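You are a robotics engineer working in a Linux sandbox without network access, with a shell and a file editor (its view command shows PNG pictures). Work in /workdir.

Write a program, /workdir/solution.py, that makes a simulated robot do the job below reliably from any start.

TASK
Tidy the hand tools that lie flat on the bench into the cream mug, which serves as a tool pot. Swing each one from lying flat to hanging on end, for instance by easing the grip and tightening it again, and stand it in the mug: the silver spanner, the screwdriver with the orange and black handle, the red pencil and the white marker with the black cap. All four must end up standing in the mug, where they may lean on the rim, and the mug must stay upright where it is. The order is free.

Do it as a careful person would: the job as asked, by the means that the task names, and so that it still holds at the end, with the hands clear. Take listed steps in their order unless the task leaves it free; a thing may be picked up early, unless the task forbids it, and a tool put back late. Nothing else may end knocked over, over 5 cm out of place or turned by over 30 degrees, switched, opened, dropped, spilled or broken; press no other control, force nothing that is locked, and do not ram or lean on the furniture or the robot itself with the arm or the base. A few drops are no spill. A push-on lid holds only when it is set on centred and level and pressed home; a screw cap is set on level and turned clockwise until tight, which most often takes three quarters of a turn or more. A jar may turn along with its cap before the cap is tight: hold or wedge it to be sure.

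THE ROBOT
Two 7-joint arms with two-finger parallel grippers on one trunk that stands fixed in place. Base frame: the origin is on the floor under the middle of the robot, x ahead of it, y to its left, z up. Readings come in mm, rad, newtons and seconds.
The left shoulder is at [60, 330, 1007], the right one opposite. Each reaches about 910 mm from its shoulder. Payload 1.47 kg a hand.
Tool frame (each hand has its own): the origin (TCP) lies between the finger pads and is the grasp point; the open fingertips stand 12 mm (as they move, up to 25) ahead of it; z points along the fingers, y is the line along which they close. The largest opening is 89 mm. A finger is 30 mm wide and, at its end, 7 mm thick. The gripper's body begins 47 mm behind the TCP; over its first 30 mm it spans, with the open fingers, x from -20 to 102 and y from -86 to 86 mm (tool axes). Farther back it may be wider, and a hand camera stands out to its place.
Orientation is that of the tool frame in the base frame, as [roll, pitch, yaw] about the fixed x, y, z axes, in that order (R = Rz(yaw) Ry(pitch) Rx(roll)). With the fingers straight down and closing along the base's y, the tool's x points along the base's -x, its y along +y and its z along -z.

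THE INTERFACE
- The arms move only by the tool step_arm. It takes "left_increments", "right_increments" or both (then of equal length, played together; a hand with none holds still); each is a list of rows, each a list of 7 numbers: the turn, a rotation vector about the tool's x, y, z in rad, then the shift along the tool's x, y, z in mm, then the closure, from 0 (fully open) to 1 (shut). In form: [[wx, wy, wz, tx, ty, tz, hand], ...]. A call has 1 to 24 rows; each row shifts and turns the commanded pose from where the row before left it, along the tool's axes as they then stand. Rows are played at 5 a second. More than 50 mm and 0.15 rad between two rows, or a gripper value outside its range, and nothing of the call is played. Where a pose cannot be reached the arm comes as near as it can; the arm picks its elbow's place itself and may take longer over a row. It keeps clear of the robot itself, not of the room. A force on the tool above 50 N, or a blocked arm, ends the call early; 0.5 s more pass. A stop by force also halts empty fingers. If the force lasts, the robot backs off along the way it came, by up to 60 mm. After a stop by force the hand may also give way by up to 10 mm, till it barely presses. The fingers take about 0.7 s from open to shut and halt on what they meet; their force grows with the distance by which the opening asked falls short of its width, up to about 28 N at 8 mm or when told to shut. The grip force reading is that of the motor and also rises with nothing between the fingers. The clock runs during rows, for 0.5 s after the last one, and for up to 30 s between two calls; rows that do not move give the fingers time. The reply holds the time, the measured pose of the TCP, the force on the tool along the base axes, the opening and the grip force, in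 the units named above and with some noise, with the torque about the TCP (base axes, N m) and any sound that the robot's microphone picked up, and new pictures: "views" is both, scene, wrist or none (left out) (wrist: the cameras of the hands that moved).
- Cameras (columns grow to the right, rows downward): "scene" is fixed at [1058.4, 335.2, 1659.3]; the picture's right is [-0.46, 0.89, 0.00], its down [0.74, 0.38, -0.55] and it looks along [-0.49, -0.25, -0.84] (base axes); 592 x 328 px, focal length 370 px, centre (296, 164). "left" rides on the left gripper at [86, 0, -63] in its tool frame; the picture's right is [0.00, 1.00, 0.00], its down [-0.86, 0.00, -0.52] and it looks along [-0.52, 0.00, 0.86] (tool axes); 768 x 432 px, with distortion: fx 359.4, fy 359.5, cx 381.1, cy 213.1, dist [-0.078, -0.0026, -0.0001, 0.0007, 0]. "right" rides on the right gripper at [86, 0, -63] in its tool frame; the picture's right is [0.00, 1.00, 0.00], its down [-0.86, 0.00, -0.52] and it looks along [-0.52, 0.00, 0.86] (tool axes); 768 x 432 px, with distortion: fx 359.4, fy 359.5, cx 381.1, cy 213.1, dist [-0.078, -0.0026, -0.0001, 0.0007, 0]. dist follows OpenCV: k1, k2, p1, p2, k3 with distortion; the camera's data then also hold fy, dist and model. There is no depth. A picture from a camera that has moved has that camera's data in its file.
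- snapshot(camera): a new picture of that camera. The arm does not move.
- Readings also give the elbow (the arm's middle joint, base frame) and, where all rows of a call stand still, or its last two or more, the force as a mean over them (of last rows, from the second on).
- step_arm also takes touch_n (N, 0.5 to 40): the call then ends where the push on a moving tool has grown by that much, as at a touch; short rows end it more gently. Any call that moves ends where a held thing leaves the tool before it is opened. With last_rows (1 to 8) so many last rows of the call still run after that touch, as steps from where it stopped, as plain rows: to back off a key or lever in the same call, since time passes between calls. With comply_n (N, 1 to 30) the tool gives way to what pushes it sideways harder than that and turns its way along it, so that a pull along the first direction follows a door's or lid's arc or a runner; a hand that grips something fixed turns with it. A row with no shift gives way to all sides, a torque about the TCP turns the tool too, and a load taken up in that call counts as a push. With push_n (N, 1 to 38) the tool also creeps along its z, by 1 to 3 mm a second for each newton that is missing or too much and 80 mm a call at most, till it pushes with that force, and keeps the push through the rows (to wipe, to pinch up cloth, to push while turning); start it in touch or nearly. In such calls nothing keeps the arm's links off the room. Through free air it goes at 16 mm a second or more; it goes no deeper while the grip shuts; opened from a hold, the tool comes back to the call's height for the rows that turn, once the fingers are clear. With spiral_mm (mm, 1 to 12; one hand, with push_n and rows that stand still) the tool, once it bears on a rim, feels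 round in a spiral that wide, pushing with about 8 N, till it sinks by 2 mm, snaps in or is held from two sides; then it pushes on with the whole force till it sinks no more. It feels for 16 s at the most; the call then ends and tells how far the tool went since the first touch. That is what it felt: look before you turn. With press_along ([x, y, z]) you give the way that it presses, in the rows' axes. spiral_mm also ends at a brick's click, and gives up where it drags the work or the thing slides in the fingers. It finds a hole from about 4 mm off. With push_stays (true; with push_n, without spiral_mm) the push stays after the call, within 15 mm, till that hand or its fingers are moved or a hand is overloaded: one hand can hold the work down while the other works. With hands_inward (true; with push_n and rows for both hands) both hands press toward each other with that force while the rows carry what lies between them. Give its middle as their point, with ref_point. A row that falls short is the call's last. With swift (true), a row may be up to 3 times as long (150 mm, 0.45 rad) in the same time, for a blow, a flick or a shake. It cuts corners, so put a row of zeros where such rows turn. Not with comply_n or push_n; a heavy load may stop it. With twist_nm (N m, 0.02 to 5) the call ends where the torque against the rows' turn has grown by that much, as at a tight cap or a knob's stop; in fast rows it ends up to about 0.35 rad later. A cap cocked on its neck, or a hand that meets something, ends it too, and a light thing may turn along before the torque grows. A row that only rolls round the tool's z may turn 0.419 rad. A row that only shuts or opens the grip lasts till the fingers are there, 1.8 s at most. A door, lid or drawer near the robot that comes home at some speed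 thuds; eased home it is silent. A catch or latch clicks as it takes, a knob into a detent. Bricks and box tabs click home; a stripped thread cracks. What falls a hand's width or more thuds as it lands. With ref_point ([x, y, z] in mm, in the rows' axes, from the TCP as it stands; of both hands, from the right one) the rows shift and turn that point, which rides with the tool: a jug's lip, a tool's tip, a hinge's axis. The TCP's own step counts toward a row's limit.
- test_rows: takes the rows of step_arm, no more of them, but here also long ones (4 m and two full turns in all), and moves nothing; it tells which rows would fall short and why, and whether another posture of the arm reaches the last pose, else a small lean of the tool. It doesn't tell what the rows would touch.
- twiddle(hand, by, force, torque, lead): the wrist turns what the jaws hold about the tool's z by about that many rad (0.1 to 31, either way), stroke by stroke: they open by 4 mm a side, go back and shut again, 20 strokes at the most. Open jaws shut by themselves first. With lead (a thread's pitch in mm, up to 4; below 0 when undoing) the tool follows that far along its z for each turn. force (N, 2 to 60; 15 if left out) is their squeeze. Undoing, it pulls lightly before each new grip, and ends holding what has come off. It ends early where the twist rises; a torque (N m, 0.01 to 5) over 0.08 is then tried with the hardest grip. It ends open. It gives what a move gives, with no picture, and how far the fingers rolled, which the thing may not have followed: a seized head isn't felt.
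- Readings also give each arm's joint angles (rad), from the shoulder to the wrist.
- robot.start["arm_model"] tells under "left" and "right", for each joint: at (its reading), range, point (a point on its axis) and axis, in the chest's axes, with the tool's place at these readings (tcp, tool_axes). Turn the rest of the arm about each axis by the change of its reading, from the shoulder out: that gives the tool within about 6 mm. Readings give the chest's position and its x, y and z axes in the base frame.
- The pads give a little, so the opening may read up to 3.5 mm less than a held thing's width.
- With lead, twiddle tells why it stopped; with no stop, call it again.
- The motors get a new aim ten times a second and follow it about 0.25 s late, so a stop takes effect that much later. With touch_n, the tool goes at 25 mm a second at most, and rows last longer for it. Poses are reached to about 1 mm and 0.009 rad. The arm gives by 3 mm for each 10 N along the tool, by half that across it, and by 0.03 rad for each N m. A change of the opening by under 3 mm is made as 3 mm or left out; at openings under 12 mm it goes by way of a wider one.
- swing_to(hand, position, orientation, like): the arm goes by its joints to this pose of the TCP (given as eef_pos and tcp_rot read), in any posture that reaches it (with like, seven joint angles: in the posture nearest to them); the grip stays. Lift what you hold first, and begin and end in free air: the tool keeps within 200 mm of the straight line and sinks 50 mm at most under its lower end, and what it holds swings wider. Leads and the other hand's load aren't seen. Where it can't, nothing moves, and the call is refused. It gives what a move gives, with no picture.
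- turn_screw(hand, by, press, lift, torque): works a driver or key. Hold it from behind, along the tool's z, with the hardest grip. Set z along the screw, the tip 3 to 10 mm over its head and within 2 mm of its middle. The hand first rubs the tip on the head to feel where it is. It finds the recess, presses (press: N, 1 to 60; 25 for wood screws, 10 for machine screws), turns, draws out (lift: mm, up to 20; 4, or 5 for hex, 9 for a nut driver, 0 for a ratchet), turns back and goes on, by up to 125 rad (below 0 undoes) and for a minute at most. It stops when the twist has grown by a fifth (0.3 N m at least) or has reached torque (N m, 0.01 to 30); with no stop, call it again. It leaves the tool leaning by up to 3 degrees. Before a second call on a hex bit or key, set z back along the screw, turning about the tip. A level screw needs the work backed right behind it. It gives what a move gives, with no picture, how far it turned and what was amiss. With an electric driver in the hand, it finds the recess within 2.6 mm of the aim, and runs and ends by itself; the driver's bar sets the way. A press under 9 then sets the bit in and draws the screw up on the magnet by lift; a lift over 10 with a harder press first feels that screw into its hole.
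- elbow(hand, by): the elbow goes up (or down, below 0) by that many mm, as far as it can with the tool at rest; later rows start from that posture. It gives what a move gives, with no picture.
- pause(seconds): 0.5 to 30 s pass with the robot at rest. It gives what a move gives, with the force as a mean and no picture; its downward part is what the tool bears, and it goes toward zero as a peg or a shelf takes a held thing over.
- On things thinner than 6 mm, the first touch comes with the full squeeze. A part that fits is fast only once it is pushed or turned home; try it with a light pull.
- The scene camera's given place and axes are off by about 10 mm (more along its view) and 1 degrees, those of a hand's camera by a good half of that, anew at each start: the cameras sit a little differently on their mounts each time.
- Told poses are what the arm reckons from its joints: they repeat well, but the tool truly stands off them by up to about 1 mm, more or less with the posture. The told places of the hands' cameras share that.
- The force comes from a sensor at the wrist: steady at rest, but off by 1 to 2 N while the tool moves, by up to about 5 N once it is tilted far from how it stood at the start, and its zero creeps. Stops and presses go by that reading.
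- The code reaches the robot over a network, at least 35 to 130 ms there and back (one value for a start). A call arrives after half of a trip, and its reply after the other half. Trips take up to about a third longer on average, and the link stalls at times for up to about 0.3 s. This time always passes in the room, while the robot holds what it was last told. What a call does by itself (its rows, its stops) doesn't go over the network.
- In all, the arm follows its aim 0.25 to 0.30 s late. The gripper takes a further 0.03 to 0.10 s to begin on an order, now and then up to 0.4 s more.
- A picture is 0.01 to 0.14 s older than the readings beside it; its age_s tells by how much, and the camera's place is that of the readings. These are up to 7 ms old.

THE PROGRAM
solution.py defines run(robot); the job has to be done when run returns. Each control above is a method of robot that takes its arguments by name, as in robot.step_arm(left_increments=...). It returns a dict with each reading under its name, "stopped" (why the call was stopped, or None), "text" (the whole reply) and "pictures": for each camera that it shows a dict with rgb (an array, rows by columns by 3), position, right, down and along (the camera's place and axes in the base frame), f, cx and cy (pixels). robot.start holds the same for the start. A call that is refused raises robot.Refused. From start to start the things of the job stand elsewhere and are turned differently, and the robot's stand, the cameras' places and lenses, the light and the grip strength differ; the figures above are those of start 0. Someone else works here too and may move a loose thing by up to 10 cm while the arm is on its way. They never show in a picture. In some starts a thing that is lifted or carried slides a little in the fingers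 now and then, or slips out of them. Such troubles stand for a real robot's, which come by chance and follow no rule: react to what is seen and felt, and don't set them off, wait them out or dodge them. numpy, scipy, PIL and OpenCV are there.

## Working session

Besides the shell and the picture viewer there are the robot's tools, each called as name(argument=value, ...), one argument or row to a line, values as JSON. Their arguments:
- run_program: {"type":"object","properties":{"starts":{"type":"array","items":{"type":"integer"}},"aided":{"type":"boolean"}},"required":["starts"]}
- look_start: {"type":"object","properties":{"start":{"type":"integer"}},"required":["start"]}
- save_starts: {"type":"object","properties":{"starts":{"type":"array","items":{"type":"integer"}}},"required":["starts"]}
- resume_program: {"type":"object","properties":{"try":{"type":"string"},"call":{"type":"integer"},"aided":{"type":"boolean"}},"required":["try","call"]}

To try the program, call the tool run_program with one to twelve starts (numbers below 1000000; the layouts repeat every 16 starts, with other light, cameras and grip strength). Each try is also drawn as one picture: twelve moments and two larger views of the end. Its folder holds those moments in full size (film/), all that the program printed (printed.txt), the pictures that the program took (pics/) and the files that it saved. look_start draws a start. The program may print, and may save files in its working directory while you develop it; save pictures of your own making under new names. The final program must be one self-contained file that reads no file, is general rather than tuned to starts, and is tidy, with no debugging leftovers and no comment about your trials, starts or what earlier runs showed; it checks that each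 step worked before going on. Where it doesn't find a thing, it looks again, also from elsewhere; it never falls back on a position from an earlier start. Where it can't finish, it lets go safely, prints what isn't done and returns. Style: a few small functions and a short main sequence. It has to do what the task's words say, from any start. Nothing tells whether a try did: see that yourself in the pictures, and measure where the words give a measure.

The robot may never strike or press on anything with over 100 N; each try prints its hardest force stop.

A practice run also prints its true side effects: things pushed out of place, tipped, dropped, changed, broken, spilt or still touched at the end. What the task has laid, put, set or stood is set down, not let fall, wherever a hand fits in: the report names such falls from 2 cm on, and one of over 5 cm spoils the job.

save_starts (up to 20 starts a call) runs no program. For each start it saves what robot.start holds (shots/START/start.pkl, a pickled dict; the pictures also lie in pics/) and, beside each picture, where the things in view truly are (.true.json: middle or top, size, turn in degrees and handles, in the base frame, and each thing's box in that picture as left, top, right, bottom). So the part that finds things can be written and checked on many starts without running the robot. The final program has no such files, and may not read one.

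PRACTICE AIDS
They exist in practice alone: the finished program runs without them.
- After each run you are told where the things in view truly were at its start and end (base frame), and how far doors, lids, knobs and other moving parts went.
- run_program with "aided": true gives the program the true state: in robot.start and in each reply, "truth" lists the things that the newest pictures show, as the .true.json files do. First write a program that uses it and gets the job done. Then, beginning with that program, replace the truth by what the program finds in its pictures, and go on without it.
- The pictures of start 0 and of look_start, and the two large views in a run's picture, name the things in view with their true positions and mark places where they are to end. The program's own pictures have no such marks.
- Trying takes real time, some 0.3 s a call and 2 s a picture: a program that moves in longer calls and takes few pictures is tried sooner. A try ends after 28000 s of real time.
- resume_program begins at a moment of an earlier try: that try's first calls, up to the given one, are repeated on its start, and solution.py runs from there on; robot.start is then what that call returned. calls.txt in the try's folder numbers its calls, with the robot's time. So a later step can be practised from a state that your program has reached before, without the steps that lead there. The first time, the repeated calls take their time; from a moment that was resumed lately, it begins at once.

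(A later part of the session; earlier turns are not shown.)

run_program(
  starts=[36,37,38,39,40,41,42,43,44,45,46,47],
  aided=true,
)

```text
start 36: the program ran to its end; ended at 305 s after 161 calls; force stops 0; side effects: none; picture: runs/017_start36/film.png
truly, at the start (base frame, mm): spanner middle [624.0, 231.0, 754.0], turned 167.0 degrees; mug middle [697.0, 7.0, 797.0], turned -92.0 degrees; cross screwdriver middle [541.0, -219.0, 765.0], turned -90.0 degrees; pencil middle [685.0, 395.0, 754.0], turned -67.0 degrees; whiteboard marker middle [677.0, -226.0, 759.0], turned -90.0 degrees; black marker cap middle [620.0, -226.0, 759.0], turned -90.0 degrees
truly, at the end (base frame, mm): spanner middle [688.0, 56.0, 843.0], turned -75.0 degrees; mug middle [697.0, 7.0, 797.0], turned -92.0 degrees; cross screwdriver middle [690.0, 10.0, 858.0], turned -108.0 degrees; pencil middle [672.0, 8.0, 838.0], turned -89.0 degrees; whiteboard marker middle [717.0, 33.0, 834.0], turned 46.0 degrees
truly, parts that move: home key slides from 0 (shut) to 2 (open) mm: -0 at the start, -0 to -0 on the way, -0 at the end; tilt down key slides from 0 (shut) to 2 (open) mm: -0 at the start, -0 to -0 on the way, -0 at the end; shutter key slides from 0 (shut) to 2 (open) mm: -0 at the start, -0 to -0 on the way, -0 at the end; elbow down key slides from 0 (shut) to 2 (open) mm: -0 at the start, -0 to -0 on the way, -0 at the end; tilt up key slides from 0 (shut) to 2 (open) mm: -0 at the start, -0 to -0 on the way, -0 at the end; elbow up key slides from 0 (shut) to 2 (open) mm: -0 at the start, -0 to -0 on the way, -0 at the end; lift down key slides from 0 (shut) to 2 (open) mm: -0 at the start, -0 to -0 on the way, -0 at the end; parts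 scale tare button slides from 0 (shut) to 2 (open) mm: -0 at the start, -0 to -0 on the way, -0 at the end
All four tools stand in the mug.

start 37: the program ran to its end; ended at 411 s after 231 calls; force stops 0; side effects: none; picture: runs/017_start37/film.png
truly, at the start (base frame, mm): spanner middle [531.0, 200.0, 754.0], turned -100.0 degrees; mug middle [699.0, 43.0, 797.0], turned 96.0 degrees; cross screwdriver middle [641.0, -196.0, 765.0], turned 163.0 degrees; pencil middle [674.0, 230.0, 754.0], turned 59.0 degrees; whiteboard marker middle [677.0, -276.0, 759.0], turned -90.0 degrees
truly, at the end (base frame, mm): spanner middle [688.0, 55.0, 844.0], turned -84.0 degrees; mug middle [699.0, 43.0, 797.0], turned 96.0 degrees; cross screwdriver middle [696.0, 10.0, 858.0], turned -110.0 degrees; pencil middle [679.0, 6.0, 836.0], turned 98.0 degrees; whiteboard marker middle [719.0, 35.0, 834.0], turned 49.0 degrees
truly, parts that move: home key slides from 0 (shut) to 2 (open) mm: -0 at the start, -0 to -0 on the way, -0 at the end; tilt down key slides from 0 (shut) to 2 (open) mm: -0 at the start, -0 to -0 on the way, -0 at the end; shutter key slides from 0 (shut) to 2 (open) mm: -0 at the start, -0 to -0 on the way, -0 at the end; elbow down key slides from 0 (shut) to 2 (open) mm: -0 at the start, -0 to -0 on the way, -0 at the end; tilt up key slides from 0 (shut) to 2 (open) mm: -0 at the start, -0 to -0 on the way, -0 at the end; lift down key slides from 0 (shut) to 2 (open) mm: -0 at the start, -0 to -0 on the way, -0 at the end; elbow up key slides from 0 (shut) to 2 (open) mm: -0 at the start, -0 to -0 on the way, -0 at the end; pan right key slides from 0 (shut) to 2 (open) mm: -0 at the start, -0 to -0 on the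 way, -0 at the end
pencil: it has slipped
spanner: it has slipped
All four tools stand in the mug.

start 38: the program ran to its end; ended at 467 s after 259 calls; force stops 0; side effects: none; picture: runs/017_start38/film.png
truly, at the start (base frame, mm): spanner middle [480.0, 260.0, 754.0], turned -98.0 degrees; mug middle [627.0, 141.0, 797.0], turned -16.0 degrees; cross screwdriver middle [516.0, -100.0, 765.0], turned -138.0 degrees; pencil middle [648.0, 279.0, 754.0], turned -153.0 degrees; whiteboard marker middle [627.0, -226.0, 759.0], turned -90.0 degrees; black marker cap middle [570.0, -226.0, 759.0], turned -90.0 degrees
truly, at the end (base frame, mm): spanner middle [600.0, 177.0, 842.0], turned -63.0 degrees; mug middle [627.0, 141.0, 797.0], turned -16.0 degrees; cross screwdriver middle [610.0, 130.0, 858.0], turned -77.0 degrees; pencil middle [590.0, 127.0, 833.0], turned 95.0 degrees; whiteboard marker middle [630.0, 154.0, 834.0], turned 44.0 degrees; black marker cap middle [629.0, 155.0, 777.0], turned 44.0 degrees
truly, parts that move: home key slides from 0 (shut) to 2 (open) mm: -0 at the start, -0 to -0 on the way, -0 at the end; shutter key slides from 0 (shut) to 2 (open) mm: -0 at the start, -0 to -0 on the way, -0 at the end; tilt down key slides from 0 (shut) to 2 (open) mm: -0 at the start, -0 to -0 on the way, -0 at the end; tilt up key slides from 0 (shut) to 2 (open) mm: -0 at the start, -0 to -0 on the way, -0 at the end; elbow down key slides from 0 (shut) to 2 (open) mm: -0 at the start, -0 to -0 on the way, -0 at the end; elbow up key slides from 0 (shut) to 2 (open) mm: -0 at the start, -0 to -0 on the way, -0 at the end; lens focus ring turns from 0 (shut) to 120 (open) degrees: 0 at the start, 0 to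 0 on the way, 0 at the end; camera head turns from 0 (shut) to 40 (open) degrees: 0 at the start, 0 to 0 on the way, 0 at the end
screwdriver: the fingers do not hold it
spanner: it has slipped
spanner: it has slipped
All four tools stand in the mug.

start 39: the program ran to its end; ended at 462 s after 258 calls; force stops 0; side effects: none; picture: runs/017_start39/film.png
truly, at the start (base frame, mm): spanner middle [580.0, 155.0, 754.0], turned 82.0 degrees; mug middle [710.0, -84.0, 797.0], turned 14.0 degrees; cross screwdriver middle [602.0, -279.0, 765.0], turned 82.0 degrees; pencil middle [718.0, 229.0, 754.0], turned 173.0 degrees; whiteboard marker middle [727.0, -276.0, 759.0], turned -90.0 degrees
truly, at the end (base frame, mm): spanner middle [685.0, -57.0, 844.0], turned 96.0 degrees; mug middle [710.0, -84.0, 797.0], turned 14.0 degrees; cross screwdriver middle [678.0, -102.0, 858.0], turned -112.0 degrees; pencil middle [662.0, -89.0, 842.0], turned -124.0 degrees; whiteboard marker middle [712.0, -78.0, 813.0], turned 80.0 degrees
truly, parts that move: home key slides from 0 (shut) to 2 (open) mm: -0 at the start, -0 to -0 on the way, -0 at the end; tilt down key slides from 0 (shut) to 2 (open) mm: -0 at the start, -0 to -0 on the way, -0 at the end; shutter key slides from 0 (shut) to 2 (open) mm: -0 at the start, -0 to -0 on the way, -0 at the end; elbow down key slides from 0 (shut) to 2 (open) mm: -0 at the start, -0 to -0 on the way, -0 at the end; tilt up key slides from 0 (shut) to 2 (open) mm: -0 at the start, -0 to -0 on the way, -0 at the end; lift down key slides from 0 (shut) to 2 (open) mm: -0 at the start, -0 to -0 on the way, -0 at the end; elbow up key slides from 0 (shut) to 2 (open) mm: -0 at the start,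 -0 to -0 on the way, -0 at the end; pan right key slides from 0 (shut) to 2 (open) mm: -0 at the start, -0 to -0 on the way, -0 at the end
marker: it has slipped
spanner: the fingers do not hold it
spanner: the fingers do not hold it
All four tools stand in the mug.

start 40: the program ran to its end; ended at 479 s after 255 calls; force stops 0; side effects: none; picture: runs/017_start40/film.png
truly, at the start (base frame, mm): spanner middle [638.0, 290.0, 754.0], turned -82.0 degrees; mug middle [688.0, 15.0, 797.0], turned -21.0 degrees; cross screwdriver middle [550.0, -294.0, 765.0], turned 87.0 degrees; pencil middle [752.0, 264.0, 754.0], turned -64.0 degrees; whiteboard marker middle [677.0, -276.0, 759.0], turned -90.0 degrees; black marker cap middle [620.0, -276.0, 759.0], turned -90.0 degrees
truly, at the end (base frame, mm): spanner middle [659.0, 52.0, 843.0], turned -65.0 degrees; mug middle [683.0, 16.0, 797.0], turned -14.0 degrees; cross screwdriver middle [661.0, 9.0, 858.0], turned 77.0 degrees; pencil middle [642.0, 6.0, 834.0], turned 84.0 degrees; whiteboard marker middle [678.0, 26.0, 834.0], turned 42.0 degrees
truly, parts that move: home key slides from 0 (shut) to 2 (open) mm: -0 at the start, -0 to -0 on the way, -0 at the end; tilt down key slides from 0 (shut) to 2 (open) mm: -0 at the start, -0 to -0 on the way, -0 at the end; shutter key slides from 0 (shut) to 2 (open) mm: -0 at the start, -0 to -0 on the way, -0 at the end; elbow down key slides from 0 (shut) to 2 (open) mm: -0 at the start, -0 to -0 on the way, -0 at the end; tilt up key slides from 0 (shut) to 2 (open) mm: -0 at the start, -0 to -0 on the way, -0 at the end; lift down key slides from 0 (shut) to 2 (open) mm: -0 at the start, -0 to -0 on the way, -0 at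 the end; elbow up key slides from 0 (shut) to 2 (open) mm: -0 at the start, -0 to -0 on the way, -0 at the end; lens focus ring turns from 0 (shut) to 120 (open) degrees: 0 at the start, 0 to 0 on the way, 0 at the end
screwdriver: it has slipped
pencil: it has slipped
All four tools stand in the mug.

start 41: the program ran to its end; ended at 410 s after 226 calls; force stops 0; side effects: none; picture: runs/017_start41/film.png
truly, at the start (base frame, mm): spanner middle [614.0, 204.0, 754.0], turned 83.0 degrees; mug middle [705.0, 111.0, 797.0], turned 99.0 degrees; cross screwdriver middle [562.0, -194.0, 765.0], turned 92.0 degrees; pencil middle [765.0, 353.0, 754.0], turned -132.0 degrees; whiteboard marker middle [677.0, -276.0, 759.0], turned -90.0 degrees; black marker cap middle [620.0, -275.0, 759.0], turned -90.0 degrees
truly, at the end (base frame, mm): spanner middle [729.0, 89.0, 831.0], turned -36.0 degrees; mug middle [705.0, 111.0, 797.0], turned 99.0 degrees; cross screwdriver middle [701.0, 84.0, 858.0], turned 88.0 degrees; pencil middle [683.0, 77.0, 838.0], turned -88.0 degrees; whiteboard marker middle [723.0, 74.0, 833.0], turned 33.0 degrees
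truly, parts that move: home key slides from 0 (shut) to 2 (open) mm: -0 at the start, -0 to -0 on the way, -0 at the end; tilt down key slides from 0 (shut) to 2 (open) mm: -0 at the start, -0 to -0 on the way, -0 at the end; shutter key slides from 0 (shut) to 2 (open) mm: -0 at the start, -0 to -0 on the way, -0 at the end; elbow down key slides from 0 (shut) to 2 (open) mm: -0 at the start, -0 to -0 on the way, -0 at the end; tilt up key slides from 0 (shut) to 2 (open) mm: -0 at the start, -0 to -0 on the way, -0 at the end; lift down key slides from 0 (shut) to 2 (open) mm: -0 at the start, -0 to -0 on the way, -0 at the end; elbow up key slides from 0 (shut) to 2 (open) mm: -0 at the start, -0 to -0 on the way, -0 at the end; lens focus ring turns from 0 (shut) to 120 (open) degrees: 0 at the start, 0 to 0 on the way, 0 at the end
screwdriver: the fingers do not hold it
screwdriver: it has slipped
All four tools stand in the mug.

start 42: the program ran to its end; ended at 693 s after 355 calls; force stops 0; side effects: none; picture: runs/017_start42/film.png
truly, at the start (base frame, mm): spanner middle [521.0, 305.0, 754.0], turned -98.0 degrees; mug middle [628.0, 187.0, 797.0], turned 161.0 degrees; cross screwdriver middle [480.0, -96.0, 765.0], turned -104.0 degrees; pencil middle [687.0, 407.0, 754.0], turned 34.0 degrees; whiteboard marker middle [627.0, -176.0, 759.0], turned -90.0 degrees; black marker cap middle [570.0, -176.0, 759.0], turned -90.0 degrees
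truly, at the end (base frame, mm): spanner middle [639.0, 211.0, 839.0], turned -62.0 degrees; mug middle [628.0, 187.0, 797.0], turned 161.0 degrees; cross screwdriver middle [634.0, 165.0, 858.0], turned -100.0 degrees; pencil middle [618.0, 179.0, 834.0], turned -128.0 degrees; whiteboard marker middle [666.0, 176.0, 834.0], turned 63.0 degrees; black marker cap middle [664.0, 177.0, 777.0], turned 63.0 degrees
truly, parts that move: home key slides from 0 (shut) to 2 (open) mm: -0 at the start, -0 to -0 on the way, -0 at the end; shutter key slides from 0 (shut) to 2 (open) mm: -0 at the start, -0 to -0 on the way, -0 at the end; tilt down key slides from 0 (shut) to 2 (open) mm: -0 at the start, -0 to -0 on the way, -0 at the end; tilt up key slides from 0 (shut) to 2 (open) mm: -0 at the start, -0 to -0 on the way, -0 at the end; elbow down key slides from 0 (shut) to 2 (open) mm: -0 at the start, -0 to -0 on the way, -0 at the end; lens focus ring turns from 0 (shut) to 120 (open) degrees: 0 at the start, 0 to 0 on the way, 0 at the end; camera head turns from 0 (shut) to 40 (open) degrees: 0 at the start, 0 to 0 on the way, 0 at the end; tight bore of the green idler wheel slides from 0 (shut) to 5 (open) mm: 0 at the start, 0 to 0 on the way, 0 at the end
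Not seen standing in the mug: spanner.

start 43: the program ran to its end; ended at 340 s after 187 calls; force stops 0; side effects: none; picture: runs/017_start43/film.png
truly, at the start (base frame, mm): spanner middle [576.0, 313.0, 754.0], turned 104.0 degrees; mug middle [640.0, 39.0, 797.0], turned -114.0 degrees; cross screwdriver middle [493.0, -148.0, 765.0], turned 87.0 degrees; pencil middle [620.0, 176.0, 754.0], turned -15.0 degrees; whiteboard marker middle [627.0, -276.0, 759.0], turned -90.0 degrees; black marker cap middle [570.0, -276.0, 759.0], turned -90.0 degrees
truly, at the end (base frame, mm): spanner middle [641.0, 87.0, 843.0], turned -76.0 degrees; mug middle [640.0, 39.0, 797.0], turned -114.0 degrees; cross screwdriver middle [634.0, 44.0, 858.0], turned -100.0 degrees; pencil middle [616.0, 50.0, 841.0], turned -104.0 degrees; whiteboard marker middle [666.0, 60.0, 834.0], turned 39.0 degrees
truly, parts that move: home key slides from 0 (shut) to 2 (open) mm: -0 at the start, -0 to -0 on the way, -0 at the end; tilt down key slides from 0 (shut) to 2 (open) mm: -0 at the start, -0 to -0 on the way, -0 at the end; shutter key slides from 0 (shut) to 2 (open) mm: -0 at the start, -0 to -0 on the way, -0 at the end; elbow down key slides from 0 (shut) to 2 (open) mm: -0 at the start, -0 to -0 on the way, -0 at the end; tilt up key slides from 0 (shut) to 2 (open) mm: -0 at the start, -0 to -0 on the way, -0 at the end; elbow up key slides from 0 (shut) to 2 (open) mm: -0 at the start, -0 to -0 on the way, -0 at the end; lift down key slides from 0 (shut) to 2 (open) mm: -0 at the start, -0 to -0 on the way, -0 at the end; lens focus ring turns from 0 (shut) to 120 (open) degrees: 0 at the start, 0 to 0 on the way, 0 at the end
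pencil: a finger came down on something
All four tools stand in the mug.

start 44: the program ran to its end; ended at 297 s after 164 calls; force stops 0; side effects: none; picture: runs/017_start44/film.png
truly, at the start (base frame, mm): spanner middle [487.0, 394.0, 754.0], turned 102.0 degrees; mug middle [618.0, 51.0, 797.0], turned 14.0 degrees; cross screwdriver middle [540.0, -150.0, 765.0], turned -90.0 degrees; pencil middle [664.0, 419.0, 754.0], turned 108.0 degrees; whiteboard marker middle [627.0, -176.0, 759.0], turned -90.0 degrees; black marker cap middle [570.0, -176.0, 759.0], turned -90.0 degrees
truly, at the end (base frame, mm): spanner middle [590.0, 78.0, 843.0], turned -73.0 degrees; mug middle [618.0, 51.0, 797.0], turned 14.0 degrees; cross screwdriver middle [594.0, 32.0, 858.0], turned -102.0 degrees; pencil middle [577.0, 31.0, 836.0], turned 92.0 degrees; whiteboard marker middle [620.0, 55.0, 834.0], turned 44.0 degrees
truly, parts that move: home key slides from 0 (shut) to 2 (open) mm: -0 at the start, -0 to -0 on the way, -0 at the end; shutter key slides from 0 (shut) to 2 (open) mm: -0 at the start, -0 to -0 on the way, -0 at the end; tilt down key slides from 0 (shut) to 2 (open) mm: -0 at the start, -0 to -0 on the way, -0 at the end; tilt up key slides from 0 (shut) to 2 (open) mm: -0 at the start, -0 to -0 on the way, -0 at the end; elbow down key slides from 0 (shut) to 2 (open) mm: -0 at the start, -0 to -0 on the way, -0 at the end; lens focus ring turns from 0 (shut) to 120 (open) degrees: 0 at the start, 0 to 0 on the way, 0 at the end; camera head turns from 0 (shut) to 40 (open) degrees: 0 at the start, 0 to 0 on the way, 0 at the end; parts scale tare button slides from 0 (shut) to 2 (open) mm: -0 at the start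, -0 to -0 on the way, -0 at the end
All four tools stand in the mug.

start 45: the program ran to its end; ended at 322 s after 165 calls; force stops 0; side effects: none; picture: runs/017_start45/film.png
truly, at the start (base frame, mm): spanner middle [565.0, 400.0, 754.0], turned -92.0 degrees; mug middle [617.0, 122.0, 797.0], turned -59.0 degrees; cross screwdriver middle [540.0, -200.0, 765.0], turned -90.0 degrees; pencil middle [674.0, 296.0, 754.0], turned 58.0 degrees; whiteboard marker middle [627.0, -226.0, 759.0], turned -90.0 degrees; black marker cap middle [570.0, -226.0, 759.0], turned -90.0 degrees
truly, at the end (base frame, mm): spanner middle [598.0, 169.0, 844.0], turned -80.0 degrees; mug middle [617.0, 122.0, 797.0], turned -59.0 degrees; cross screwdriver middle [604.0, 123.0, 858.0], turned -98.0 degrees; pencil middle [587.0, 117.0, 837.0], turned -80.0 degrees; whiteboard marker middle [628.0, 148.0, 834.0], turned 42.0 degrees; black marker cap middle [627.0, 149.0, 777.0], turned 42.0 degrees
truly, parts that move: home key slides from 0 (shut) to 2 (open) mm: -0 at the start, -0 to -0 on the way, -0 at the end; shutter key slides from 0 (shut) to 2 (open) mm: -0 at the start, -0 to -0 on the way, -0 at the end; tilt down key slides from 0 (shut) to 2 (open) mm: -0 at the start, -0 to -0 on the way, -0 at the end; tilt up key slides from 0 (shut) to 2 (open) mm: -0 at the start, -0 to -0 on the way, -0 at the end; elbow down key slides from 0 (shut) to 2 (open) mm: -0 at the start, -0 to -0 on the way, -0 at the end; elbow up key slides from 0 (shut) to 2 (open) mm: -0 at the start, -0 to -0 on the way, -0 at the end; parts scale tare button slides from 0 (shut) to 2 (open) mm: -0 at the start, -0 to -0 on the way, -0 at the end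; tight bore of the green idler wheel slides from 0 (shut) to 5 (open) mm: 0 at the start, 0 to 0 on the way, 0 at the end
All four tools stand in the mug.

start 46: the program ran to its end; ended at 656 s after 351 calls; force stops 0; side effects: none; picture: runs/017_start46/film.png
truly, at the start (base frame, mm): spanner middle [556.0, 321.0, 754.0], turned -76.0 degrees; mug middle [662.0, 52.0, 797.0], turned -80.0 degrees; cross screwdriver middle [590.0, -150.0, 765.0], turned -90.0 degrees; pencil middle [690.0, 430.0, 754.0], turned -131.0 degrees; whiteboard marker middle [677.0, -176.0, 759.0], turned -90.0 degrees; black marker cap middle [620.0, -175.0, 759.0], turned -90.0 degrees
truly, at the end (base frame, mm): spanner middle [658.0, 101.0, 843.0], turned -73.0 degrees; mug middle [662.0, 52.0, 797.0], turned -80.0 degrees; cross screwdriver middle [651.0, 54.0, 858.0], turned -96.0 degrees; pencil middle [633.0, 58.0, 835.0], turned 80.0 degrees; whiteboard marker middle [678.0, 78.0, 834.0], turned 38.0 degrees
truly, parts that move: home key slides from 0 (shut) to 2 (open) mm: -0 at the start, -0 to -0 on the way, -0 at the end; shutter key slides from 0 (shut) to 2 (open) mm: -0 at the start, -0 to -0 on the way, -0 at the end; tilt down key slides from 0 (shut) to 2 (open) mm: -0 at the start, -0 to -0 on the way, -0 at the end; tilt up key slides from 0 (shut) to 2 (open) mm: -0 at the start, -0 to -0 on the way, -0 at the end; elbow down key slides from 0 (shut) to 2 (open) mm: -0 at the start, -0 to -0 on the way, -0 at the end; parts scale tare button slides from 0 (shut) to 2 (open) mm: -0 at the start, -0 to -0 on the way, -0 at the end; tight bore of the green idler wheel slides from 0 (shut) to 5 (open) mm: 0 at the start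, 0 to 0 on the way, 0 at the end; lens focus ring turns from 0 (shut) to 120 (open) degrees: 0 at the start, 0 to 0 on the way, 0 at the end
screwdriver: it has slipped
screwdriver: it is first moved to where the hand has room
screwdriver: it has slipped
screwdriver: it has slipped
screwdriver: it has slipped
spanner: it has slipped
All four tools stand in the mug.

start 47: the program ran to its end; ended at 437 s after 230 calls; force stops 0; side effects: none; picture: runs/017_start47/film.png
truly, at the start (base frame, mm): spanner middle [603.0, 211.0, 754.0], turned 163.0 degrees; mug middle [647.0, -52.0, 797.0], turned -126.0 degrees; cross screwdriver middle [598.0, -194.0, 765.0], turned -6.0 degrees; pencil middle [773.0, 146.0, 754.0], turned 5.0 degrees; whiteboard marker middle [677.0, -276.0, 759.0], turned -90.0 degrees
truly, at the end (base frame, mm): spanner middle [648.0, -6.0, 843.0], turned -73.0 degrees; mug middle [647.0, -52.0, 797.0], turned -126.0 degrees; cross screwdriver middle [649.0, -53.0, 858.0], turned -103.0 degrees; pencil middle [632.0, -53.0, 837.0], turned 92.0 degrees; whiteboard marker middle [675.0, -26.0, 834.0], turned 44.0 degrees
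truly, parts that move: home key slides from 0 (shut) to 2 (open) mm: -0 at the start, -0 to -0 on the way, -0 at the end; tilt down key slides from 0 (shut) to 2 (open) mm: -0 at the start, -0 to -0 on the way, -0 at the end; shutter key slides from 0 (shut) to 2 (open) mm: -0 at the start, -0 to -0 on the way, -0 at the end; elbow down key slides from 0 (shut) to 2 (open) mm: -0 at the start, -0 to -0 on the way, -0 at the end; tilt up key slides from 0 (shut) to 2 (open) mm: -0 at the start, -0 to -0 on the way, -0 at the end; lift down key slides from 0 (shut) to 2 (open) mm: -0 at the start, -0 to -0 on the way, -0 at the end; elbow up key slides from 0 (shut) to 2 (open) mm: -0 at the start, -0 to -0 on the way, -0 at the end; parts scale tare button slides from 0 (shut) to 2 (open) mm: -0 at the start, -0 to -0 on the way, -0 at the end
spanner: it has slipped
spanner: it has slipped
All four tools stand in the mug.
```

```bash
cd /workdir; cat dev/tr.py; python3 dev/tr.py 017_start40 | head -60; grep -v '      ' runs/017_start40/log.txt | awk '$1>=55' | cut -c1-190
```

```text
from rec import *
R=Rec('runs/'+sys.argv[1]); last={}
for i,p in enumerate(R.pics):
    for t in p['truth'] or []:
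        if t['name'] in list(TN.values())+['mug']:
            c=np.array(t['centre'])
            if t['name'] not in last or norm(c-last[t['name']][0])>3: print('pic',i,'call',p['n'],t['name'],c,t.get('yaw'),'| last seen pic',last.get(t['name'],(0,None))[1])
            last[t['name']]=c,i
pic 0 call 6 spanner [638. 290. 754.] -82.0 | last seen pic None
pic 0 call 6 mug [688.  15. 797.] -21.0 | last seen pic None
pic 0 call 6 cross screwdriver [ 550. -294.  765.] 87.0 | last seen pic None
pic 0 call 6 pencil [752. 264. 754.] -64.0 | last seen pic None
pic 0 call 6 whiteboard marker [ 677. -276.  759.] -90.0 | last seen pic None
pic 9 call 41 whiteboard marker [ 634. -244.  891.] 33.0 | last seen pic 8
pic 10 call 43 whiteboard marker [ 638. -138.  946.] 34.0 | last seen pic 9
pic 11 call 45 whiteboard marker [686.  34. 944.] 34.0 | last seen pic 10
pic 12 call 47 whiteboard marker [684.  29. 942.] 34.0 | last seen pic 11
pic 13 call 55 whiteboard marker [683.  27. 834.] 32.0 | last seen pic 12
pic 17 call 88 cross screwdriver [ 680. -284.  758.] 106.0 | last seen pic 16
pic 26 call 121 cross screwdriver [ 639. -262.  911.] 76.0 | last seen pic 25
pic 27 call 123 cross screwdriver [ 640. -130.  967.] 76.0 | last seen pic 26
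pic 28 call 125 cross screwdriver [658.  24. 964.] 73.0 | last seen pic 27
pic 29 call 127 cross screwdriver [655.  14. 972.] 73.0 | last seen pic 28
pic 30 call 131 cross screwdriver [651.  22. 971.] 75.0 | last seen pic 29
pic 31 call 135 cross screwdriver [661.   9. 971.] 78.0 | last seen pic 30
pic 32 call 143 mug [683.  16. 797.] -14.0 | last seen pic 31
pic 32 call 143 cross screwdriver [661.   9. 858.] 77.0 | last seen pic 31
pic 32 call 143 whiteboard marker [677.  28. 834.] 39.0 | last seen pic 31
pic 36 call 176 pencil [744. 281. 754.] -62.0 | last seen pic 35
pic 41 call 199 pencil [670. 280. 899.] 169.0 | last seen pic 40
pic 42 call 201 pencil [638. 184. 954.] 154.0 | last seen pic 41
pic 43 call 203 pencil [646.  25. 952.] 138.0 | last seen pic 42
pic 44 call 211 pencil [642.   8. 833.] 77.0 | last seen pic 43
pic 48 call 233 spanner [633. 302. 899.] -93.0 | last seen pic 47
pic 49 call 235 spanner [636. 184. 954.] -93.0 | last seen pic 48
pic 50 call 237 spanner [667.  39. 953.] -90.0 | last seen pic 49
pic 51 call 239 spanner [666.  41. 946.] 150.0 | last seen pic 50
pic 52 call 247 spanner [659.  52. 843.] -65.0 | last seen pic 51
 63  130.3 find_mug [13, 14, 15] 0.49 [671.9  21.1 750. ] err [ 0.3 -0.2] (0.4s)
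 63  130.3 find_handle -19 true -21.0 (0.0s)
 63  130.3 find_standing marker [13, 14, 15] 0.58 mid [684.  26. 837.] ax [  2.   7. 100.] err [ 1.1 -0.6  3. ] (0.5s)
 63  130.3 plan_grasp right (129, False, -0.2, False) [ 553.5 -268.8  775. ] yaw 86 (0.1s)
 67  138.5 find_lying screwdriver [16] 0.76 mid [ 552. -296.  766.] ax [  5. 100.   0.] err [ 1.6 -1.9  0.5] (0.3s)
 67  138.5 plan_grasp right (129, False, -0.2, False) [ 552.9 -267.8  775. ] yaw 87 (0.1s)
 72  146.8 plan_carry [array([ 643., -268.,  820.]), array([ 643., -268.,  820.]), array([ 638., -273.,  820.]), array([ 638., -273.,  820.]), array([ 638., -273.,  820.])] (0.2s)
 81  156.3 PRINT screwdriver: it has slipped
 97  180.3 find_lying screwdriver [17, 18, 19, 20] 0.26 mid [ 690. -297.  766.] ax [-27.  96.   0.] err [ 10.5 -13.4   7.5] (1.4s)
108  198.5 find_lying screwdriver [21, 22, 23, 24] 0.61 mid [ 681. -286.  766.] ax [-29.  96.   0.] err [ 1.1 -2.4  7.5] (1.3s)
108  198.5 plan_grasp right (129, False, -0.2, False) [ 673.  -259.4  775. ] yaw 106 (0.1s)
112  206.7 find_lying screwdriver [25] 0.66 mid [ 681. -285.  766.] ax [-29.  96.   0.] err [ 0.9 -1.4  7.5] (0.3s)
112  206.7 plan_grasp right (129, False, -0.2, False) [ 672.8 -258.5  775. ] yaw 106 (0.1s)
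116  213.7 plan_carry [array([ 673., -259.,  820.]), array([ 673., -259.,  820.]), array([ 638., -273.,  820.]), array([ 638., -273.,  820.]), array([ 638., -273.,  820.])] (0.2s)
121  225.0 find_mug [26] 0.46 [667.9  24.7 750. ] err [-3.7  3.4] (0.1s)
123  227.0 find_held screwdriver [26, 27] 0.46 reach 130 pivot -7 depth 17 mid [ 639. -135.  966.] ax [  2.   8. 100.] err [-0.8 -5.1 -1.3] (1.3s)
123  227.0 plan_slot [-12. -12.   0.] swerve 0.0 (0.6s)
125  230.0 find_held screwdriver [26, 28] 0.40 reach 135 pivot -7 depth 23 mid [659.  23. 957.] ax [  2.   7. 100.] err [ 0.7 -0.8 -7. ] (0.7s)
125  230.0 plan_slot [-12. -10.   0.] swerve 0.0 (0.4s)
127  232.2 find_held screwdriver [26, 29] 0.41 reach 136 pivot -7 depth 23 mid [656.  14. 965.] ax [  0.   1. 100.] err [ 1.   0.2 -7.1] (0.8s)
127  232.2 find_mug [29] 0.40 [667.7  24.1 750. ] err [-4.   2.9] (0.1s)
128  236.2 lower False foot [ 0.5 -0.1 56.1] (3.5s)
129  237.3 plan_slot [-16.  -2.   0.] swerve 0.0 (0.4s)
131  238.7 find_held screwdriver [26, 30] 0.40 reach 138 pivot -7 depth 23 mid [652.  23. 962.] ax [  0.   0. 100.] err [ 1.   0.6 -8.7] (0.8s)
131  238.7 find_mug [30] 0.41 [667.7  24.3 750. ] err [-3.9  3.1] (0.1s)
132  242.8 lower False foot [ 1.4  0.8 56.1] (4.8s)
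133  243.8 plan_slot [ -6. -16.   0.] swerve 0.0 (0.5s)
135  245.3 find_held screwdriver [26, 31] 0.39 reach 135 pivot -6 depth 24 mid [662.  10. 965.] ax [  0.   1. 100.] err [ 1.4  0.9 -5.9] (1.2s)
135  245.3 find_mug [31] 0.39 [666.8  25.1 750. ] err [-3.6  4.4] (0.2s)
137  253.8 lower True foot [ 0.2  0.3 -7.1] (8.7s)
151  271.9 find_mug [32, 33, 34] 0.49 [666.5  19.6 750. ] err [ 0.5 -0.6] (0.3s)
151  271.9 find_handle -12 true -14.0 (0.0s)
151  271.9 find_standing marker [32, 33, 34] 0.45 mid [678.  29. 837.] ax [  3.   3. 100.] err [1.2 1.5 3.2] (0.5s)
151  271.9 find_standing screwdriver [32, 33, 34] 0.29 mid [661.   5. 860.] ax [  1.   0. 100.] err [-0.3 -4.   1.7] (0.8s)
151  271.9 plan_grasp left (147, False, 0.0, False) [730.5 317.4 775. ] yaw 117 (0.1s)
155  282.1 find_lying pencil [35] 0.75 mid [753. 261. 754.] ax [-47.  89.   0.] err [ 1.5 -2.5  0. ] (0.3s)
155  282.1 plan_grasp left (147, False, 0.0, False) [725.8 314.1 775. ] yaw 117 (0.1s)
159  289.9 plan_carry [array([725., 314., 890.]), array([725., 314., 890.]), array([670., 280., 890.]), array([670., 280., 890.]), array([670., 280., 820.])] (0.5s)
169  306.6 PRINT pencil: it has slipped
185  332.0 find_lying pencil [36, 37, 38, 39] 0.68 mid [749. 283. 754.] ax [-50.  87.   0.] err [5.1 2.2 0. ] (1.2s)
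185  332.0 plan_grasp left (147, False, 0.0, False) [719.5 334.8 775. ] yaw 119 (0.1s)
189  342.0 find_lying pencil [40] 0.91 mid [745. 279. 754.] ax [-50.  87.   0.] err [ 0.9 -1.6  0. ] (0.3s)
189  342.0 plan_grasp left (147, False, 0.0, False) [715.3 331.  775. ] yaw 119 (0.1s)
193  350.0 plan_carry [array([716., 331., 890.]), array([716., 331., 890.]), array([670., 280., 890.]), array([670., 280., 890.]), array([670., 280., 820.])] (0.5s)
199  369.3 find_mug [41] 0.53 [668.4  19.5 750. ] err [ 2.4 -0.7] (0.2s)
201  371.0 find_held pencil [41, 42] 0.65 reach 145 pivot 1 depth 24 mid [639. 183. 953.] ax [  1.  -1. 100.] err [ 0.8 -1.4 -1. ] (0.5s)
201  371.0 plan_slot [-22.   6.   0.] swerve 0.0 (2.1s)
203  375.6 find_held pencil [41, 43] 0.60 reach 146 pivot -0 depth 20 mid [646.  25. 950.] ax [ -0.   1. 100.] err [-0.2  0.3 -1.6] (0.5s)
203  375.6 find_mug [43] 0.49 [668.9  20.8 750. ] err [2.9 0.6] (0.1s)
205  384.0 lower True foot [ 0.4 -1.2 -3.6] (8.7s)
219  403.9 find_mug [44, 45, 46] 0.36 [666.6  21.7 750. ] err [0.6 1.4] (0.3s)
219  403.9 find_handle -16 true -14.0 (0.0s)
219  403.9 find_standing marker [44, 45, 46] 0.48 mid [678.  23. 836.] ax [ 7. 13. 99.] err [ 0.5 -4.6  2.3] (0.5s)
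219  403.9 find_standing screwdriver [44, 45, 46] 0.27 mid [662.   7. 860.] ax [ -1.  -2. 100.] err [ 1.  -2.3  1.7] (0.8s)
219  403.9 find_standing pencil [44, 45, 46] 0.56 mid [640.   6. 835.] ax [ -9. -45.  89.] err [-1.8 -1.8  1.7] (0.6s)
219  403.9 plan_grasp left (126, False, 0.0, False) [632.7 328.  775. ] yaw 98 (0.1s)
223  413.5 find_lying spanner [47] 0.65 mid [638. 288. 754.] ax [-14.  99.   0.] err [-0.2 -1.7  0. ] (0.3s)
223  413.5 plan_grasp left (126, False, 0.0, False) [632.4 326.  775. ] yaw 98 (0.1s)
227  420.6 plan_carry [array([633., 326., 820.]), array([633., 326., 820.]), array([633., 304., 820.]), array([633., 304., 820.]), array([633., 304., 820.])] (0.5s)
233  437.9 find_mug [48] 0.45 [667.4  20.3 750. ] err [1.4 0. ] (0.1s)
235  439.5 find_held spanner [48, 49] 0.31 reach 123 pivot -2 depth 20 mid [637. 186. 956.] ax [ -1.   3. 100.] err [0.7 2.1 2.1] (0.5s)
235  439.5 plan_slot [ 0. 20.  0.] swerve 0.0 (3.0s)
237  445.8 find_held spanner [48, 50] 0.35 reach 123 pivot -3 depth 22 mid [667.  38. 956.] ax [ -1.   5. 100.] err [ 0.3 -0.6  2.7] (0.5s)
237  445.8 plan_slot [ 0. 20.  0.] swerve 0.0 (3.0s)
239  450.2 find_held spanner [48, 51] 0.35 reach 124 pivot -2 depth 22 mid [667.  41. 948.] ax [  0.  -2. 100.] err [ 0.6 -0.4  1.7] (0.5s)
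239  450.2 find_mug [51] 0.40 [667.5  21.1 750. ] err [1.5 0.8] (0.1s)
241  458.6 lower True foot [-0.1 -1.1  2.2] (8.0s)
255  478.5 find_mug [52, 53, 54] 0.34 [666.6  21.8 750. ] err [0.6 1.6] (0.3s)
255  478.5 find_handle -16 true -14.0 (0.0s)
255  478.5 find_standing marker [52, 53, 54] 0.41 mid [678.  25. 837.] ax [  7.  -2. 100.] err [-0.2 -0.6  3. ] (0.5s)
255  478.5 find_standing screwdriver [52, 53, 54] 0.25 mid [660.   4. 860.] ax [  0.   1. 100.] err [-0.7 -4.6  1.7] (0.8s)
255  478.5 find_standing pencil [52, 53, 54] 0.64 mid [642.   5. 836.] ax [ -5. -44.  90.] err [ 0.4 -1.1  1.6] (0.6s)
255  478.5 find_standing spanner [52, 53, 54] 0.38 mid [653.  51. 844.] ax [-2. 17. 99.] err [-5.6 -0.7  0.7] (0.6s)
255  478.5 PRINT All four tools stand in the mug.
```

```bash
cd /workdir; grep -v '      ' runs/017_start42/log.txt | awk '$1>=125' | cut -c1-190; grep -H 'REFUSED\|SHORT' runs/017_*/log.txt | cut -c1-220
```

```text
128  257.8 find_mug [26, 27, 28] 0.51 [645.7 181.1 750. ] err [ 1.1 -0.2] (0.3s)
128  257.8 find_handle 160 true 161.0 (0.0s)
128  257.8 find_standing marker [26, 27, 28] 0.44 mid [666. 184. 837.] ax [-2. 10. 99.] err [ 2.8 -2.2  2.8] (0.5s)
128  257.8 find_standing screwdriver [26, 27, 28] 0.28 mid [634. 170. 860.] ax [  1.  -3. 100.] err [-0.2  5.3  1.7] (0.7s)
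128  257.8 find_standing pencil [26, 27, 28] 0.49 mid [613. 174. 838.] ax [ 23.  30. -93.] err [-4.7 -5.5  4.1] (0.6s)
128  257.8 plan_grasp left (126, False, 0.0, False) [525.5 342.1 775. ] yaw 82 (0.1s)
132  267.1 find_lying spanner [29] 0.69 mid [521. 302. 754.] ax [14. 99.  0.] err [ 0.2 -2.9  0. ] (0.3s)
132  267.1 plan_grasp left (126, False, 0.0, False) [526.5 339.7 775. ] yaw 82 (0.1s)
137  275.4 plan_carry [array([556., 340., 820.]), array([556., 340., 820.]), array([620., 463., 820.]), array([620., 463., 820.]), array([620., 463., 820.])] (0.5s)
143  294.1 find_mug [30] 0.60 [646.1 181.5 750. ] err [1.5 0.2] (0.1s)
145  295.9 find_held spanner [30, 31] 0.32 reach 125 pivot 0 depth 21 mid [616. 347. 954.] ax [  0.  -1. 100.] err [ 0.1  1.7 -3.3] (0.6s)
145  295.9 plan_slot [ 4. 18.  0.] swerve 0.0 (3.3s)
147  301.8 find_held spanner [30, 32] 0.32 reach 125 pivot -2 depth 20 mid [650. 199. 952.] ax [ -2.   3. 100.] err [ 0.3  1.7 -2.3] (0.6s)
147  301.8 find_mug [32] 0.56 [646.1 181.8 750. ] err [1.6 0.5] (0.1s)
149  310.3 lower True foot [ 0.7 -0.2 -4.4] (7.2s)
163  330.5 find_mug [33, 34, 35] 0.45 [645.2 182.  750. ] err [0.6 0.7] (0.4s)
163  330.5 find_handle 163 true 161.0 (0.0s)
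163  330.5 find_standing marker [33, 34, 35] 0.36 mid [662. 176. 837.] ax [  7.   2. 100.] err [-3.5 -0.5  3. ] (0.6s)
163  330.5 find_standing screwdriver [33, 34, 35] 0.26 mid [634. 170. 860.] ax [ -1.  -5. 100.] err [-0.2  5.3  1.6] (1.2s)
163  330.5 find_standing pencil [33, 34, 35] 0.49 mid [615. 171. 839.] ax [ 25.  25. -94.] err [-3.3 -8.2  4.9] (1.3s)
163  330.5 find_standing spanner [33, 34, 35] 0.23 mid [627. 206. 841.] ax [-28. -13.  95.] err [-12.5  -5.1   1.7] (0.6s)
174  350.7 find_lying spanner [36, 37, 38, 39] 0.14 mid [771. 370. 754.] ax [ 79. -62.   0.] err [132.1 159.4 -85. ] (1.3s)
185  370.8 find_lying spanner [40, 41, 42, 43] 0.12 mid [822. -17. 754.] ax [  -1. -100.    0.] err [ 183.  -228.4  -85. ] (1.4s)
195  388.8 find_mug [44, 45, 46] 0.44 [645.6 182.3 750. ] err [1. 1.] (0.6s)
195  388.8 find_handle 160 true 161.0 (0.0s)
195  388.8 find_standing marker [44, 45, 46] 0.36 mid [664. 176. 837.] ax [ -1.   2. 100.] err [-1.9 -0.3  3.2] (0.9s)
195  388.8 find_standing screwdriver [44, 45, 46] 0.25 mid [634. 170. 860.] ax [  0.  -4. 100.] err [-0.1  5.1  1.7] (1.7s)
195  388.8 find_standing pencil [44, 45, 46] 0.46 mid [615. 172. 838.] ax [ 27.  28. -92.] err [-2.9 -7.4  3.8] (1.2s)
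195  388.8 find_standing spanner [44, 45, 46] 0.24 mid [644. 215. 840.] ax [-21.  27.  94.] err [4.7 3.6 0.6] (0.8s)
206  409.2 find_lying spanner [47, 48, 49, 50] 0.10 mid [866. 299. 754.] ax [-80.  60.   0.] err [227.1  87.7 -85. ] (1.4s)
217  429.5 find_lying spanner [51, 52, 53, 54] 0.12 mid [826. -18. 754.] ax [   1. -100.    0.] err [ 186.7 -229.1  -85. ] (2.2s)
224  448.0 SHORT right [ 661.  133. 1054.] [107.  34.] by [-24. -31.  -8.] 4.0
227  453.3 find_mug [55, 56, 57] 0.54 [644.4 181.5 750. ] err [-0.1  0.2] (0.3s)
227  453.3 find_handle 160 true 161.0 (0.0s)
227  453.3 find_standing marker [55, 56, 57] 0.35 mid [665. 180. 837.] ax [ -2.  -9. 100.] err [-1.2  3.5  2.9] (0.5s)
227  453.3 find_standing screwdriver [55, 56, 57] 0.27 mid [633. 175. 859.] ax [  2.  -8. 100.] err [-1.3 10.4  1.4] (0.8s)
227  453.3 find_standing pencil [55, 56, 57] 0.46 mid [611. 177. 837.] ax [ 18.  37. -91.] err [-7.  -2.2  2.7] (0.6s)
227  453.3 find_standing spanner [55, 56, 57] 0.23 mid [637. 209. 840.] ax [-14.  31.  94.] err [-2.3 -1.7  0.8] (0.6s)
238  473.4 find_lying spanner [58, 59, 60, 61] 0.14 mid [864. 297. 754.] ax [-78.  62.   0.] err [224.7  86.  -85. ] (1.2s)
249  493.6 find_lying spanner [62, 63, 64, 65] 0.11 mid [ 725. -268.  754.] ax [ -3. 100.   0.] err [  86.3 -479.1  -85. ] (1.3s)
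259  515.2 find_mug [66, 67, 68] 0.45 [645.7 182.  750. ] err [1.2 0.7] (0.3s)
259  515.2 find_handle 160 true 161.0 (0.0s)
259  515.2 find_standing marker [66, 67, 68] 0.39 mid [668. 177. 837.] ax [ -2.  -2. 100.] err [2.3 1.4 3.2] (0.5s)
259  515.2 find_standing screwdriver [66, 67, 68] 0.28 mid [635. 171. 860.] ax [ -0.  -2. 100.] err [0.8 5.9 1.7] (0.8s)
259  515.2 find_standing pencil [66, 67, 68] 0.49 mid [614. 173. 838.] ax [ 23.  30. -93.] err [-4.1 -5.5  4.1] (0.6s)
259  515.2 find_standing spanner [66, 67, 68] 0.23 mid [631. 202. 838.] ax [-39.  -5.  92.] err [-7.8 -9.1 -1. ] (0.6s)
270  535.0 find_lying spanner [69, 70, 71, 72] 0.12 mid [771. 370. 754.] ax [ 78. -62.   0.] err [132.2 159.3 -85. ] (1.3s)
281  554.9 find_lying spanner [73, 74, 75, 76] 0.12 mid [823. -18. 754.] ax [  -2. -100.    0.] err [ 184.3 -228.7  -85. ] (1.4s)
291  573.0 find_mug [77, 78, 79] 0.43 [645.7 182.2 750. ] err [1.2 0.9] (0.3s)
291  573.0 find_handle 160 true 161.0 (0.0s)
291  573.0 find_standing marker [77, 78, 79] 0.36 mid [663. 175. 837.] ax [  6.   2. 100.] err [-2.9 -0.5  3.1] (0.5s)
291  573.0 find_standing screwdriver [77, 78, 79] 0.27 mid [634. 170. 860.] ax [ -0.  -3. 100.] err [-0.3  5.2  1.7] (0.8s)
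291  573.0 find_standing pencil [77, 78, 79] 0.44 mid [619. 175. 835.] ax [ 31.  34. -89.] err [ 0.6 -4.5  1. ] (0.6s)
291  573.0 find_standing spanner [77, 78, 79] 0.24 mid [631. 200. 839.] ax [-36.  -5.  93.] err [ -8.4 -10.8  -0.1] (0.6s)
302  594.1 find_lying spanner [80, 81, 82, 83] 0.10 mid [865. 298. 754.] ax [-79.  61.   0.] err [225.9  86.6 -85. ] (1.3s)
313  612.7 find_lying spanner [84, 85, 86, 87] 0.12 mid [826. -19. 754.] ax [   1. -100.    0.] err [ 186.8 -230.   -85. ] (1.3s)
320  629.2 SHORT right [ 661.  133. 1054.] [107.  34.] by [-24. -31.  -8.] 5.0
323  633.5 find_mug [88, 89, 90] 0.55 [644.  181.8 750. ] err [-0.6  0.5] (0.2s)
323  633.5 find_handle 160 true 161.0 (0.0s)
323  633.5 find_standing marker [88, 89, 90] 0.37 mid [665. 180. 837.] ax [ -1.  -9. 100.] err [-1.   3.5  2.9] (0.4s)
323  633.5 find_standing screwdriver [88, 89, 90] 0.26 mid [634. 169. 860.] ax [ -4.   0. 100.] err [0.4 3.8 1.7] (0.7s)
323  633.5 find_standing pencil [88, 89, 90] 0.46 mid [611. 177. 837.] ax [ 17.  37. -91.] err [-7.3 -2.   2.9] (0.6s)
323  633.5 find_standing spanner [88, 89, 90] 0.24 mid [636. 210. 840.] ax [-14.  31.  94.] err [-2.9 -0.9  0.9] (0.5s)
334  653.1 find_lying spanner [91, 92, 93, 94] 0.14 mid [864. 297. 754.] ax [-79.  62.   0.] err [225.3  86.1 -85. ] (1.1s)
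345  671.4 find_lying spanner [95, 96, 97, 98] 0.12 mid [652. 329. 754.] ax [   3. -100.    0.] err [ 13.1 118.4 -85. ] (1.4s)
355  692.5 find_mug [99, 100, 101] 0.46 [645.5 181.7 750. ] err [1.  0.4] (0.3s)
355  692.5 find_handle 160 true 161.0 (0.0s)
355  692.5 find_standing marker [99, 100, 101] 0.36 mid [668. 175. 837.] ax [  3.   0. 100.] err [ 2.4 -1.4  3.2] (0.5s)
355  692.5 find_standing screwdriver [99, 100, 101] 0.27 mid [634. 171. 860.] ax [  0.  -2. 100.] err [-0.3  6.2  1.7] (0.7s)
355  692.5 find_standing pencil [99, 100, 101] 0.49 mid [614. 174. 838.] ax [ 23.  31. -92.] err [-4.5 -5.2  3.9] (0.6s)
355  692.5 find_standing spanner [99, 100, 101] 0.23 mid [631. 202. 838.] ax [-38.  -4.  92.] err [-8.1 -9.2 -0.6] (0.6s)
355  692.5 PRINT Not seen standing in the mug: spanner.
runs/017_start37/log.txt: 51  104.4 REFUSED swing_to left it found no way there; nothing moved
runs/017_start42/log.txt:224  448.0 SHORT right [ 661.  133. 1054.] [107.  34.] by [-24. -31.  -8.] 4.0
runs/017_start42/log.txt:320  629.2 SHORT right [ 661.  133. 1054.] [107.  34.] by [-24. -31.  -8.] 5.0
```

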